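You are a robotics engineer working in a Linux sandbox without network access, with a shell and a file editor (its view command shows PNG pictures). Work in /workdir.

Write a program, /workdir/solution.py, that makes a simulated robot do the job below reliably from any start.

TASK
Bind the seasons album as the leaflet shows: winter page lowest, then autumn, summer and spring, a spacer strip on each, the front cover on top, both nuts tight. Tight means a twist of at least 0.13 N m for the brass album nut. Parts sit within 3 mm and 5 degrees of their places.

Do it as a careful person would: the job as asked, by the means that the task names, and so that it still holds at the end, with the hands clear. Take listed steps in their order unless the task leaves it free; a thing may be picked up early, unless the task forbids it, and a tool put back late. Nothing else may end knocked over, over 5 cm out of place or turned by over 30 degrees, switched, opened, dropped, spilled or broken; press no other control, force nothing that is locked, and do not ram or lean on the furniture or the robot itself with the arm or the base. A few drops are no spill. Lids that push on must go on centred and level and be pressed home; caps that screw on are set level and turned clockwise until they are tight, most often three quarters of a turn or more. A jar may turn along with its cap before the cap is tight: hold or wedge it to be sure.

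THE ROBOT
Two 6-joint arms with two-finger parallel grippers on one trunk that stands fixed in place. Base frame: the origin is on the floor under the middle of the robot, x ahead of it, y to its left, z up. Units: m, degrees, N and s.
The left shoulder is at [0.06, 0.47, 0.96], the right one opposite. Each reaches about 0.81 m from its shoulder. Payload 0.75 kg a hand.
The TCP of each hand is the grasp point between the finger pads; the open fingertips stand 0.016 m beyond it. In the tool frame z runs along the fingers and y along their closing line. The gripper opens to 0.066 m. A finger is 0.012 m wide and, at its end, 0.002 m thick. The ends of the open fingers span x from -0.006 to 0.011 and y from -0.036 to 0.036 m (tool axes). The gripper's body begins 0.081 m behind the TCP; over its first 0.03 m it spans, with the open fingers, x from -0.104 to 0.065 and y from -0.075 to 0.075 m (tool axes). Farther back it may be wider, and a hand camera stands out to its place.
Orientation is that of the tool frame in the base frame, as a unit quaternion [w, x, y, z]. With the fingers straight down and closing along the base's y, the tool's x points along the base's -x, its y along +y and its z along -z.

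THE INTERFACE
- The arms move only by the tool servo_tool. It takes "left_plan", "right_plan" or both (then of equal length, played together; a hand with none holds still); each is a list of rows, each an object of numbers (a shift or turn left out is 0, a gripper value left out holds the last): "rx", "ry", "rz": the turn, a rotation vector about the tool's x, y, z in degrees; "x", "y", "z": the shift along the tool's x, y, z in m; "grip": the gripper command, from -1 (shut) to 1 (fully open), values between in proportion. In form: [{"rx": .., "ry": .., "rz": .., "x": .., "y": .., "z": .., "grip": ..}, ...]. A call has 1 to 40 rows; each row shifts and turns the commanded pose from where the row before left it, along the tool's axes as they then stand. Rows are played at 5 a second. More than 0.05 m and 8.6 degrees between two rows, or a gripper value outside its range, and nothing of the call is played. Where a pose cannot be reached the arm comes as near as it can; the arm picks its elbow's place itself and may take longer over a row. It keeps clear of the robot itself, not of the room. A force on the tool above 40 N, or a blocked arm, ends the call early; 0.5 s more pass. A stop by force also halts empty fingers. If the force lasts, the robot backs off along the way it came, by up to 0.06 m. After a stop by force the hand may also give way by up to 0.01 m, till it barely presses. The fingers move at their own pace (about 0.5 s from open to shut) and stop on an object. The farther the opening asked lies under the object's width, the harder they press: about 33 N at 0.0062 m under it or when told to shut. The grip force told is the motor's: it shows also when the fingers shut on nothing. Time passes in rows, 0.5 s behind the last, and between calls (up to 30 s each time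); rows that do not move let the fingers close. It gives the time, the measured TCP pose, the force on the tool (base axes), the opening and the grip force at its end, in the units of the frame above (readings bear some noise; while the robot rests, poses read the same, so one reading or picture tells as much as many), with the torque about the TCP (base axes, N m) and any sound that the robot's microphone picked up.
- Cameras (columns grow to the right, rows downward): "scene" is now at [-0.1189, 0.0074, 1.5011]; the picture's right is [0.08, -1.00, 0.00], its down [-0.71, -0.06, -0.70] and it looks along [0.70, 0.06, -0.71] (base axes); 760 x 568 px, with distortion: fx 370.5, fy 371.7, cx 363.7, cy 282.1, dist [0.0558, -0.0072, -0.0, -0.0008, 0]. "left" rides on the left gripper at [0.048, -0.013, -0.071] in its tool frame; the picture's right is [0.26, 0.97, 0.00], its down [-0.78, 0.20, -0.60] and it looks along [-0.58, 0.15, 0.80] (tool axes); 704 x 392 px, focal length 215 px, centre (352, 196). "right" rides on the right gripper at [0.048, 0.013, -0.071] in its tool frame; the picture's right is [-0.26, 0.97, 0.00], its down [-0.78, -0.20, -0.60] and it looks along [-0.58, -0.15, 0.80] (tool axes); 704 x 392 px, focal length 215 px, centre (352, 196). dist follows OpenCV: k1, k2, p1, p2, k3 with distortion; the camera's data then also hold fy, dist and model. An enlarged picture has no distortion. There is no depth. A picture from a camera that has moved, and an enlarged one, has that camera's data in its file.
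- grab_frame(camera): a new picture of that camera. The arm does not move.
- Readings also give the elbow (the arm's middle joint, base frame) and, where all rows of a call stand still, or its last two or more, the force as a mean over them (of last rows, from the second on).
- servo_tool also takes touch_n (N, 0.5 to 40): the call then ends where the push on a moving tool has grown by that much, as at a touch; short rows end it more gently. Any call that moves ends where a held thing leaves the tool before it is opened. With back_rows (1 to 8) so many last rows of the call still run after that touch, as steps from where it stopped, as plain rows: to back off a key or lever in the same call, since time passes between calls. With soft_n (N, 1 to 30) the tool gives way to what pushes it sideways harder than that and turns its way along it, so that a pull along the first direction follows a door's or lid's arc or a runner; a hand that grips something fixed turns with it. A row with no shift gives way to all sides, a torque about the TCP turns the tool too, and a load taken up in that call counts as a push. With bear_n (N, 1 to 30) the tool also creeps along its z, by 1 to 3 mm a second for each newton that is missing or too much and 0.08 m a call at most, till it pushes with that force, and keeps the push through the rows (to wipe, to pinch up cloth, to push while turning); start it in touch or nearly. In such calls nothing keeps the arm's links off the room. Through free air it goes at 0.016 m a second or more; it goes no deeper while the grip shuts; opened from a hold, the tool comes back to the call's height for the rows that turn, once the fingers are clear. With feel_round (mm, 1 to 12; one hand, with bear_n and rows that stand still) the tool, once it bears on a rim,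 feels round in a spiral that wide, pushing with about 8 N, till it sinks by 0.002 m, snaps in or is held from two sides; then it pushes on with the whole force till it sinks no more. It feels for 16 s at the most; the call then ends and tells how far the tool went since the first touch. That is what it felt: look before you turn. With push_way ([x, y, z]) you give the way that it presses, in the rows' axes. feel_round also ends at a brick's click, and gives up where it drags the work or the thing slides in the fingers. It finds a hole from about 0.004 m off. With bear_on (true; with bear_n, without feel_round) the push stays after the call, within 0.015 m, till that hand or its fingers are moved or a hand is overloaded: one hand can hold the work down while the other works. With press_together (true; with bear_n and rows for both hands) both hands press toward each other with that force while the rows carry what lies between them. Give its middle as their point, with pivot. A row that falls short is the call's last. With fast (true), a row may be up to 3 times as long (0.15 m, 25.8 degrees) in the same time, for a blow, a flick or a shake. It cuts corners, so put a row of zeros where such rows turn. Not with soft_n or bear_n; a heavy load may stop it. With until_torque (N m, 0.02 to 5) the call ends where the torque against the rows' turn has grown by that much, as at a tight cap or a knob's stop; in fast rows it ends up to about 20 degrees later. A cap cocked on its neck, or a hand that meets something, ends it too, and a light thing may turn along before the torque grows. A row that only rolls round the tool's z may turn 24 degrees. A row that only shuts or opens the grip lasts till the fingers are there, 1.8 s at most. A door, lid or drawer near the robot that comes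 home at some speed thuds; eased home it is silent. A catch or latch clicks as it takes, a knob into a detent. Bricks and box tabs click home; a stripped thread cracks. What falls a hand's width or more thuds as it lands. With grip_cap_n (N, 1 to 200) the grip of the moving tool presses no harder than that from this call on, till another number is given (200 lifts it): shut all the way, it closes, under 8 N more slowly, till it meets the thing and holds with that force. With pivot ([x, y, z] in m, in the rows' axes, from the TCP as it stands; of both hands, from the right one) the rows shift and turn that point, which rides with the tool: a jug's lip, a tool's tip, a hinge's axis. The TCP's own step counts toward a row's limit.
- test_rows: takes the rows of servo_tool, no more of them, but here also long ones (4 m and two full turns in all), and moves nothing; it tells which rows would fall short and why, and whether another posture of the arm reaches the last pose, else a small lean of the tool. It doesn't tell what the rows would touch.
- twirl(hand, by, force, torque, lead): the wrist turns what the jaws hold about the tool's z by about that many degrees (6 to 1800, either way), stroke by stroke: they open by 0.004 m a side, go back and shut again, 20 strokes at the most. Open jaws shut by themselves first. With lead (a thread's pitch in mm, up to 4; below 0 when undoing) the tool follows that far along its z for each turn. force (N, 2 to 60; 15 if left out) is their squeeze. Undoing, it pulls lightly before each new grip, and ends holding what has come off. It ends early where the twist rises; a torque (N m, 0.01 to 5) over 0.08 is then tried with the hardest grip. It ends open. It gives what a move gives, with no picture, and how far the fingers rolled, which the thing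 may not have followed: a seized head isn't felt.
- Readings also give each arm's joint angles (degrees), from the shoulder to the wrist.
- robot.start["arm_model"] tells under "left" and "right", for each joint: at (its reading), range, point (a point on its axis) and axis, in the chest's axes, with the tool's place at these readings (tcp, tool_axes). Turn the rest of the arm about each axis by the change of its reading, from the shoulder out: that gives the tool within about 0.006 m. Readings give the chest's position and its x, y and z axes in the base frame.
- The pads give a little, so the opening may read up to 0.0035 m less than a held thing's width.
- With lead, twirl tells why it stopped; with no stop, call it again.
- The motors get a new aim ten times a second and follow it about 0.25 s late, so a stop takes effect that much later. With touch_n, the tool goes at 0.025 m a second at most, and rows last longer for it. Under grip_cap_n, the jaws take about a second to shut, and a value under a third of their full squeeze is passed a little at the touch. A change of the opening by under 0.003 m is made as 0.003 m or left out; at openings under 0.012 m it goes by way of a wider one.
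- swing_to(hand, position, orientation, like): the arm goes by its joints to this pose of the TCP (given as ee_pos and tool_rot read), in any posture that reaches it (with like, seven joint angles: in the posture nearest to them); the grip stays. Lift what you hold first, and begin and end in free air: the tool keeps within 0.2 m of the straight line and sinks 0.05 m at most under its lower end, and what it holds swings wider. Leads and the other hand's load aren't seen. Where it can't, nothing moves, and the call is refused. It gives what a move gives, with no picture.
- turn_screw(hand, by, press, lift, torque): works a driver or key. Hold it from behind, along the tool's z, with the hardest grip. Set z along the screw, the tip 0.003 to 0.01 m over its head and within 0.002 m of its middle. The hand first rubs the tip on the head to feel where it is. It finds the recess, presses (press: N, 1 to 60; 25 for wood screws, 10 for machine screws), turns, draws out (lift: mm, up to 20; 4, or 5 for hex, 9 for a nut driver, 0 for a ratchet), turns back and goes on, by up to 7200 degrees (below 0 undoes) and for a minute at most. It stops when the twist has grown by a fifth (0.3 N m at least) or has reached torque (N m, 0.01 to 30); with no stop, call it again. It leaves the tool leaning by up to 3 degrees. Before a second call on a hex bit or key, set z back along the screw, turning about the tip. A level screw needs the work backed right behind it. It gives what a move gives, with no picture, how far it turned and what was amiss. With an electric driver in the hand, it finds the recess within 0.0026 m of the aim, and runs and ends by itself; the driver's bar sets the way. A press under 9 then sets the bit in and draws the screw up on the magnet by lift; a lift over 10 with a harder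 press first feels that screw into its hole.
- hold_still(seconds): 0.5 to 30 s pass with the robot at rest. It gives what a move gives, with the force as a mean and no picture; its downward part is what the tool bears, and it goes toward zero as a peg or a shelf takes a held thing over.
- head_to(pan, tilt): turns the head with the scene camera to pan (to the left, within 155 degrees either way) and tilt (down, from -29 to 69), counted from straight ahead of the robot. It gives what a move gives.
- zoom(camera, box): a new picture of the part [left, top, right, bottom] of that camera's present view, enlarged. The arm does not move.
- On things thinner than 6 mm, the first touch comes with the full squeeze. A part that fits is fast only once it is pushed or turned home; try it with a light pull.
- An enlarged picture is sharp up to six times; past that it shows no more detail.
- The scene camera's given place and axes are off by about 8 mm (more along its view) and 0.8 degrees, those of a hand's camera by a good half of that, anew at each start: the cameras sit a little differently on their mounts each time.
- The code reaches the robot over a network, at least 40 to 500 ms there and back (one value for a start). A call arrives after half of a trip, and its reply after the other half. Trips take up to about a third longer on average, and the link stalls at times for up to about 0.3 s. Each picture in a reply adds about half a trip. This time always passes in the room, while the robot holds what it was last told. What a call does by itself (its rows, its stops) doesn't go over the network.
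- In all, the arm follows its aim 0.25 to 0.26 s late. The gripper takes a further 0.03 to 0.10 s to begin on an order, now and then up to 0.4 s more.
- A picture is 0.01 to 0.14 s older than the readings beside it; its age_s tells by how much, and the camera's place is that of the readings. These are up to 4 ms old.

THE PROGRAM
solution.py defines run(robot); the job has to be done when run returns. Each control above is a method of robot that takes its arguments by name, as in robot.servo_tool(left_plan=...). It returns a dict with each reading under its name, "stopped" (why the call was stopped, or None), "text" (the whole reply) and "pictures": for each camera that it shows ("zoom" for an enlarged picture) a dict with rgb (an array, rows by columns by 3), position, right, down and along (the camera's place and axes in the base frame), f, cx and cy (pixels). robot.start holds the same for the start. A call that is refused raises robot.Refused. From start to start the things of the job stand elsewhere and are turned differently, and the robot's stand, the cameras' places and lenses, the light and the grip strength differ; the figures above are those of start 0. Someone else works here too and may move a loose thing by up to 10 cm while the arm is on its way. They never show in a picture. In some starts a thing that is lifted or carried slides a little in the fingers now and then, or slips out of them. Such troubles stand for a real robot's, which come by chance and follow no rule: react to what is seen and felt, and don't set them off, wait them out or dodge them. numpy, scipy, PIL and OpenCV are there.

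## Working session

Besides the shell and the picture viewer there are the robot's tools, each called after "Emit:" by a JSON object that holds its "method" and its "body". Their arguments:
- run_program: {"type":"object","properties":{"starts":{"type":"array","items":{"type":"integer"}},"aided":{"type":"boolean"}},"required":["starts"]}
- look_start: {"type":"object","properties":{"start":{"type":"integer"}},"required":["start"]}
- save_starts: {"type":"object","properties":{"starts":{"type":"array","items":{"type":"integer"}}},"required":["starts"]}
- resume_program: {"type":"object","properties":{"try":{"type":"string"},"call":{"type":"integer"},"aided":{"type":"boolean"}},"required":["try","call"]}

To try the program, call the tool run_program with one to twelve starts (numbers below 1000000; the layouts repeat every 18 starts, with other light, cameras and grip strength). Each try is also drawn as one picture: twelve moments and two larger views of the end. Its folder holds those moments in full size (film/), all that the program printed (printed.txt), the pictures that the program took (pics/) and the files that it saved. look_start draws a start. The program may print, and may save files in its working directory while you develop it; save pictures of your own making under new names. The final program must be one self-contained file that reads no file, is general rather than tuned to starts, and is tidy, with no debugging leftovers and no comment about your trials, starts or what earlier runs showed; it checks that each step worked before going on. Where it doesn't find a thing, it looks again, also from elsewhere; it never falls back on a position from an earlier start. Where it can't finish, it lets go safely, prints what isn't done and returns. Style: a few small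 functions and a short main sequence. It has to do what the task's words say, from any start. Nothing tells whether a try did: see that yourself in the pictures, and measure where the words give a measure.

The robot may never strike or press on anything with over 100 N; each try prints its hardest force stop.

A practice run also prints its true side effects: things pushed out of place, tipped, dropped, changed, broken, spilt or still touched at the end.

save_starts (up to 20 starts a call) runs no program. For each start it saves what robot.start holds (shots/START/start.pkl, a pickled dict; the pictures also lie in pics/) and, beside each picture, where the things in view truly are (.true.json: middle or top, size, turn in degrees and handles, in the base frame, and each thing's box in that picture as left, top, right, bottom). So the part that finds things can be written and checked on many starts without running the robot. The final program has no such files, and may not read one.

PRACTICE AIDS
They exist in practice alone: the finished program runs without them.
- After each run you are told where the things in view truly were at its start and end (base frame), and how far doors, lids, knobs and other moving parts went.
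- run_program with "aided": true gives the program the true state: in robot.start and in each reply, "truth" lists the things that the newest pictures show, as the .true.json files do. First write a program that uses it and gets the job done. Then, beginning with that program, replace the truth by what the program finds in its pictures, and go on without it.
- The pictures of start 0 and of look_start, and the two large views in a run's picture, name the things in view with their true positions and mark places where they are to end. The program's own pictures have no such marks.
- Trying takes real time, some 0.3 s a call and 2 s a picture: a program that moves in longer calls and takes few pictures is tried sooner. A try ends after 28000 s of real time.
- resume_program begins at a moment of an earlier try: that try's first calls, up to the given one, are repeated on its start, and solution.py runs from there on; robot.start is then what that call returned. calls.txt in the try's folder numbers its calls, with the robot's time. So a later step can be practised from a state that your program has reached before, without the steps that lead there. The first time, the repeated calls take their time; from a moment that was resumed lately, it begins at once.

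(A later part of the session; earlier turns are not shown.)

```bash
cd /workdir && cat t5.py && cat body.py && cat dbg.py
```

```text
import pickle,glob,time,sys
from dbg import *
H=list(SIDE)
def top(k): return THICK[k]+REST*(k in FLATS)
def root(info,Z):
    ray=np.r_[Z[:3,3],0,0,0]*.003
    return np.linalg.cholesky(inv(inv(info+np.eye(6))+np.diag(np.square([.00015]*3+[.003,.003,.002]))+np.outer(ray,ray))).T
def soft(r,c=3): return r/(1+r@r/c**2)**.35
def bundle(things,obs,x,mounts,sag=1,base=1):
    n=len(things)
    def cam(x,who):
        if who[0]=='scene': return who[1]@twist(x[1:7])
        e=x[7+21*H.index(who[0]):][:21]
        return true_tip(who[0],who[1],e)@mounts[who[0]]@twist(e[15:])
    def res(x):
        Ts=[T@twist(x[49+6*i:][:6]) for i,(k,T) in enumerate(things)]
        R=[[(x[0]-.75)/.03],x[1:7]/[.008,.008,.012,.012,.012,.012]]
        for j in(0,1): R.append(x[7+21*j:][:21]/([.03]*3+[.06]*3+[.003*sag]*3+[.02*sag]*3+[.002*base]*3+[.005]*3+[.008]*3))
        for (k,_),T in zip(things,Ts): R.append(soft(np.array([(T[2,3]-x[0]-top(k))/.0002,T[0,2]/.002,T[1,2]/.002])))
        C={}
        for who,i,Z,L in obs:
            if id(who) not in C: C[id(who)]=inv(cam(x,who))
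            P=C[id(who)]@Ts[i] if i>=0 else inv(mounts[who[0]]@twist(x[7+21*H.index(who[0]):][15:21]))
            D=Z@P;R.append(soft(L@np.r_[D[:3,3],D[2,1],D[0,2],D[1,0]]))
        return np.concatenate(R)
    r=least_squares(res,x,x_scale='jac',max_nfev=25,ftol=1e-3)
    return r.x,cam,[(k,T@twist(r.x[49+6*i:][:6])) for i,(k,T) in enumerate(things)],r.cost
def mask(v,T,gap):
    for s in(1,-1): v.hide(apply(T,np.array([[x*(.0065+.3*t),s*(gap/2-.001+y*(.002+.5*t)),.001-t] for t in(0,.055) for x in(-1,1) for y in(0,1)])))
if __name__=='__main__':
 for f in sorted(glob.glob('runs/009_*/log.pkl'))[int(sys.argv[1])::2]:
    L=pickle.load(open(f,'rb'));t0=time.time();st=pickle.load(open('shots/'+f.split('start')[1].split('/')[0]+'/start.pkl','rb'))
    mounts={h:inv(read_pose(st,h)@TIP)@camera_pose(st['pictures'][h]) for h in H}
    vs=[View(p,camera_pose(p)) for t,p,_,r in L if t in('wide','tile','album')];S=('scene',vs[0].T)
    B=detect(vs[0],'back',[.48,.05,.753],.3)[0].T;things=[('back',B)];obs=[]
    def note(who,v,i,fit): obs.append((who,i,inv(fit.T)@v.T,root(fit.info,inv(fit.T)@v.T)))
    note(S,vs[3],0,Fit(vs[3],OUTLINE['back'],B,14))
    for v,sg in zip(vs[1:],(1,-1)):
        for kind in FLATS+('strip',):
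            for F in detect(v,kind,B[:3,3]+[-.05,.23*sg,top(kind)-.004],.17,{'strip':4,'nut':2}.get(kind,1)):
                if all(norm((F.T-T)[:2,3])>.02 for _,T in things): things.append((kind,F.T));note(S,v,len(things)-1,F)
    x=np.zeros(49+6*len(things));x[0]=.75
    def solve():
        global x,cam,things
        x,cam,things,c=bundle(things,obs,x,mounts);x[49:]=0;return c
    c=solve();print(f,len(things),c,x[0]*1e3,x[1:7]*MD,things[0][1][:3,3]*1e3,time.time()-t0);ims=[]
    views=[]
    for h in H:
        P=[p for t,p,_,r in L if t==h];v=View(dict(P[0],rgb=np.mean([p['rgb'] for p in P],0)),mounts[h]);F=find_fingers(v)
        note((h,np.zeros(6)),v,-1,F);print('  fingers',round(F.match,2),untwist(F.T)*MD)
        for t,p,_,r in L:
            if t==h:
                who=(h,inverse(h,read_pose(r,h)));v=View(p,cam(x,who));mask(v,v.T@inv(mounts[h])@F.T,OPEN);views.append((who,v,r));o=[]
                for i,(k,T) in enumerate(things):
                    if k in FLATS and np.isfinite(v.at(silhouette(v,OUTLINE[k],T)[1][None])[0,:,0]).mean()>.6:
                        for G in detect(v,k,T[:3,3],.05): note(who,v,i,G);o.append(f'{k} {G.match:.2f}')
                print('    ',*o,end='|')
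        print()
    c=solve();print('  first',c,time.time()-t0)
    for rnd in(6,4):
      obs=[o for o in obs if o[0] is S or o[1]<0];ims=[]
      for who,v,r in views:
        v.T=cam(x,who);im=v.picture['rgb'][...,::-1].copy();im[np.isnan(v.lab[...,0])]//=3
        for i,(k,T) in enumerate(things):
            if norm((T-v.T)[:3,3])<.36:
                G=Fit(v,OUTLINE[k],T,rnd,(.003,.003,.003,.02,.02,.02))
                if G.seen>.4 and G.match>.4: note(who,v,i,G);draw(v,OUTLINE[k],G.T,im,1,G.hits)
        ims.append(im[:260])
      c=solve();print('  next',len(obs),c,time.time()-t0)
    print('  ',x[0]*1e3,things[0][1][:3,3]*1e3)
    for j in(0,1): e=x[7+21*j:][:21];print('  ',e[:6]*57.3,e[6:12]*57.3,e[12:15]*1e3,e[15:]*MD)
    pickle.dump((things,obs,x,mounts,views),open(f.replace('log','obs'),'wb'))
    cv2.imwrite(f.replace('log.pkl','fit.png'),np.hstack([np.vstack(ims[:6]),np.vstack(ims[6:])]))
import pickle
def box_round(view,p,r):
    uv=view.project(np.array([[p[0]+a*r*.6,p[1]+b*r,p[2]] for a in(-1,1) for b in(-1,1)]))
    c=(uv.max(0)+uv.min(0))/2;w=max(np.ptp(uv[:,0]),np.ptp(uv[:,1])*760/568,100)/2
    return [float(v) for v in (c[0]-w,c[1]-w*568/760,c[0]+w,c[1]+w*568/760)]
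MOUNT={'left':[.048,-.013,-.071],'right':[.048,.013,-.071]}
def viewpose(h,P,rho,lean,d):
    az=np.degrees(np.arctan2(P[1]-.47*SIDE[h],P[0]-.06))+rho*SIDE[h]
    while True:
        R=tool(az,lean);c=P-d*(R@Ry(np.radians(-17))[:,2]);T=pose(R,c-R@MOUNT[h])
        T[2,3]=max(T[2,3],.875)
        if np.linalg.norm(T[:3,3]-.2*T[:3,2]-[.06,.47*SIDE[h],.96])<.57 or lean>55: return T
        lean+=2
def run(robot):
    log=[]
    def keep(tag,r,rd=None):
        log.append((tag,list(r['pictures'].values())[0],r.get('truth'),rd and {k:v for k,v in rd.items() if k not in('pictures','text')}))
        return log[-1][1]
    def park(h): return robot.swing_to(hand=h,position=[.3,.5*SIDE[h],1.05],orientation=[0,0,1,0])
    for h in SIDE: park(h)
    r=robot.grab_frame(camera='scene');v=View(keep('scene',r));tr=robot.start['truth']
    b=np.array([t for t in tr if t['name']=='album back cover'][0]['centre']);b[2]=.755
    keep('wide',robot.zoom(camera='scene',box=box_round(v,[.48,.05,.75],.3)))
    for s in (1,-1): keep('tile',robot.zoom(camera='scene',box=box_round(v,b+[-.05,.23*s,0],.27)))
    keep('album',robot.zoom(camera='scene',box=box_round(v,b+[.01,0,.02],.11)))
    for h in SIDE:
        s=SIDE[h]
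        for k,(dx,dy,rho,lean,d) in enumerate([(-.05,.27,-50,0,.24),(-.05,.25,10,35,.24),(-.05,.17,50,10,.24),(0,.02,30,25,.24),(0,.0,0,20,.22),(-.05,.12,-30,15,.24)]):
            T=viewpose(h,b+[dx,dy*s,0],rho,lean,d)
            try: rd=robot.swing_to(hand=h,position=list(T[:3,3]),orientation=quat(T))
            except robot.Refused as e: print(h,k,e);continue
            rd=robot.hold_still(seconds=.5)
            keep(h,robot.grab_frame(camera=h),rd)
            if k==1:
                keep(h+'zoom',robot.zoom(camera=h,box=[176,50,528,246]),rd)
                for g in (0,-1,1):
                    rd=robot.servo_tool(**{h+'_plan':[dict(grip=g),dict(grip=g),{}]})
                    if g<1: keep(h+'grip',robot.zoom(camera=h,box=[176,50,528,246]),rd)
        park(h)
    pickle.dump(log,open('log.pkl','wb'))
from vis import *
np.set_printoptions(precision=2,suppress=True,linewidth=200)
MD=np.array([1e3,1e3,1e3,57.3,57.3,57.3])
def draw(view,M,T,im=None,k=1,w=None):
    if im is None: im=cv2.resize(view.picture['rgb'][...,::-1],None,fx=k,fy=k,interpolation=cv2.INTER_CUBIC)
    E,uv,n=silhouette(view,M,T)
    for i,(u,v) in enumerate((uv+.5)*k-.5):
        if abs(u)+abs(v)<1e4: cv2.circle(im,(int(u*16),int(v*16)),16,(0,255,0) if w is None or w[i]>.2 else (0,0,255),-1,cv2.LINE_AA,4)
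    return im
```

```bash
cd /workdir && ls runs | tail -20 && ls runs/009_start0 && cat shots/0/pics/*scene*.true.json | head -c 5000
```

```text
002_start2
003_start2
004_start2
005_start1
005_start12
005_start3
006_start1
006_start3
006_start8
007_start1
007_start12
009_start0
009_start10
009_start13
009_start15
009_start2
009_start4
009_start5
009_start7
calls.txt
film
film.png
fit.png
log.pkl
obs.pkl
pics
printed.txt
solution.py
{"time_s": 0.0, "things": [{"name": "winter page", "centre": [0.494, 0.385, 0.763], "size": [0.13, 0.09, 0.012], "yaw": -90.0, "tilt": 0, "foot_top_z": [0.757, 0.769], "box": [219, 290, 278, 319]}, {"name": "spacer strip", "centre": [0.606, -0.085, 0.753], "size": [0.018, 0.09, 0.009], "yaw": -90.0, "tilt": 0, "foot_top_z": [0.749, 0.758], "box": [423, 273, 430, 299]}, {"name": "autumn page", "centre": [0.606, 0.22, 0.763], "size": [0.13, 0.09, 0.012], "yaw": -90.0, "tilt": 0, "foot_top_z": [0.757, 0.769], "box": [292, 266, 344, 292]}, {"name": "spacer strip", "centre": [0.606, -0.14, 0.753], "size": [0.018, 0.09, 0.009], "yaw": -90.0, "tilt": 0, "foot_top_z": [0.749, 0.758], "box": [442, 275, 451, 301]}, {"name": "summer page", "centre": [0.606, 0.385, 0.763], "size": [0.13, 0.09, 0.012], "yaw": -90.0, "tilt": 0, "foot_top_z": [0.757, 0.769], "box": [234, 262, 288, 288]}, {"name": "spacer strip", "centre": [0.606, -0.195, 0.753], "size": [0.018, 0.09, 0.009], "yaw": -90.0, "tilt": 0, "foot_top_z": [0.749, 0.758], "box": [462, 276, 471, 302]}, {"name": "spring page", "centre": [0.494, -0.12, 0.763], "size": [0.13, 0.09, 0.012], "yaw": -90.0, "tilt": 0, "foot_top_z": [0.757, 0.769], "box": [416, 302, 469, 334]}, {"name": "spacer strip", "centre": [0.606, -0.25, 0.753], "size": [0.018, 0.09, 0.009], "yaw": -90.0, "tilt": 0, "foot_top_z": [0.749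, 0.758], "box": [482, 277, 493, 303]}, {"name": "album front cover", "centre": [0.477, 0.161, 0.763], "size": [0.136, 0.096, 0.014], "yaw": 97.0, "tilt": 5, "foot_top_z": [0.749, 0.776], "box": [304, 300, 358, 331]}, {"name": "brass album nut", "centre": [0.504, -0.24, 0.754], "size": [0.022, 0.022, 0.01], "yaw": -90.0, "tilt": 0, "foot_top_z": [0.749, 0.759], "box": [483, 314, 493, 322]}, {"name": "brass album nut", "centre": [0.492, -0.288, 0.754], "size": [0.022, 0.022, 0.01], "yaw": 77.0, "tilt": 0, "foot_top_z": [0.749, 0.759], "box": [504, 319, 514, 327]}, {"name": "album board", "centre": [0.546, 0.05, 0.748], "size": [0.82, 0.235, 0.017], "yaw": -90.0, "tilt": 0, "foot_top_z": [0.74, 0.757], "box": [214, 262, 543, 350]}, {"name": "album back cover", "centre": [0.606, 0.05, 0.782], "size": [0.136, 0.096, 0.066], "yaw": -90.0, "tilt": 0, "foot_top_z": [0.749, 0.815], "box": [353, 258, 403, 298]}]}
```

View /workdir/start0/pics/000_scene.png

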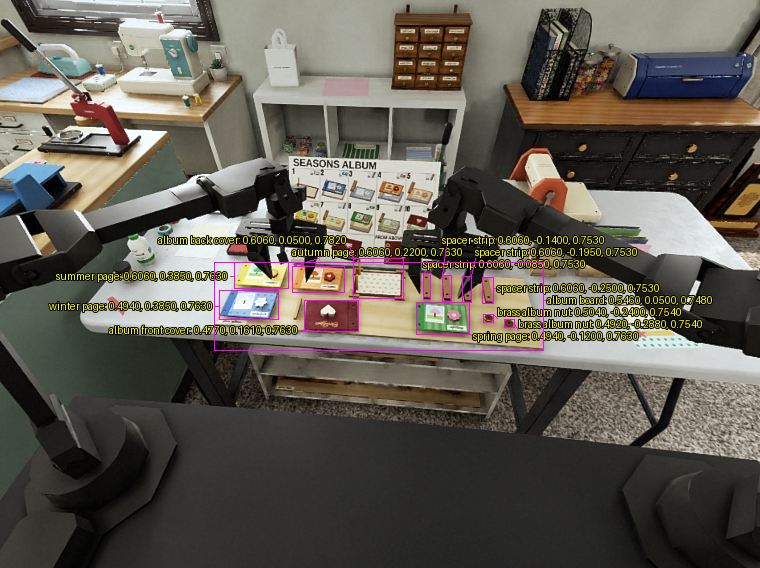

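```bash
cd /workdir && ls runs/009_start0/pics | head -50; ls v | head -80; cat runs/009_start0/calls.txt | head -20
```

```text
000_left.json
000_left.png
000_right.json
000_right.png
000_scene.json
000_scene.png
003_scene.json
003_scene.png
004_zoom.json
004_zoom.png
005_zoom.json
005_zoom.png
006_zoom.json
006_zoom.png
007_zoom.json
007_zoom.png
011_left.json
011_left.png
014_left.json
014_left.png
015_zoom.json
015_zoom.png
018_zoom.json
018_zoom.png
020_zoom.json
020_zoom.png
025_left.json
025_left.png
029_left.json
029_left.png
032_left.json
032_left.png
036_left.json
036_left.png
041_right.json
041_right.png
045_right.json
045_right.png
046_zoom.json
046_zoom.png
048_zoom.json
048_zoom.png
051_zoom.json
051_zoom.png
056_right.json
056_right.png
059_right.json
059_right.png
063_right.json
063_right.png
a.png
b.png
1 1.9 s swing_to
2 4.2 s swing_to
3 4.5 s grab_frame
4 5.2 s zoom
5 5.7 s zoom
6 6.5 s zoom
7 7.0 s zoom
8 9.4 s swing_to
9 10.8 s hold_still
10 11.1 s grab_frame
11 13.6 s swing_to
12 15.0 s hold_still
13 15.3 s grab_frame
14 15.9 s zoom
15 17.7 s servo_tool
16 18.0 s zoom
17 19.8 s servo_tool
18 20.2 s zoom
19 22.6 s servo_tool
20 24.8 s swing_to
```

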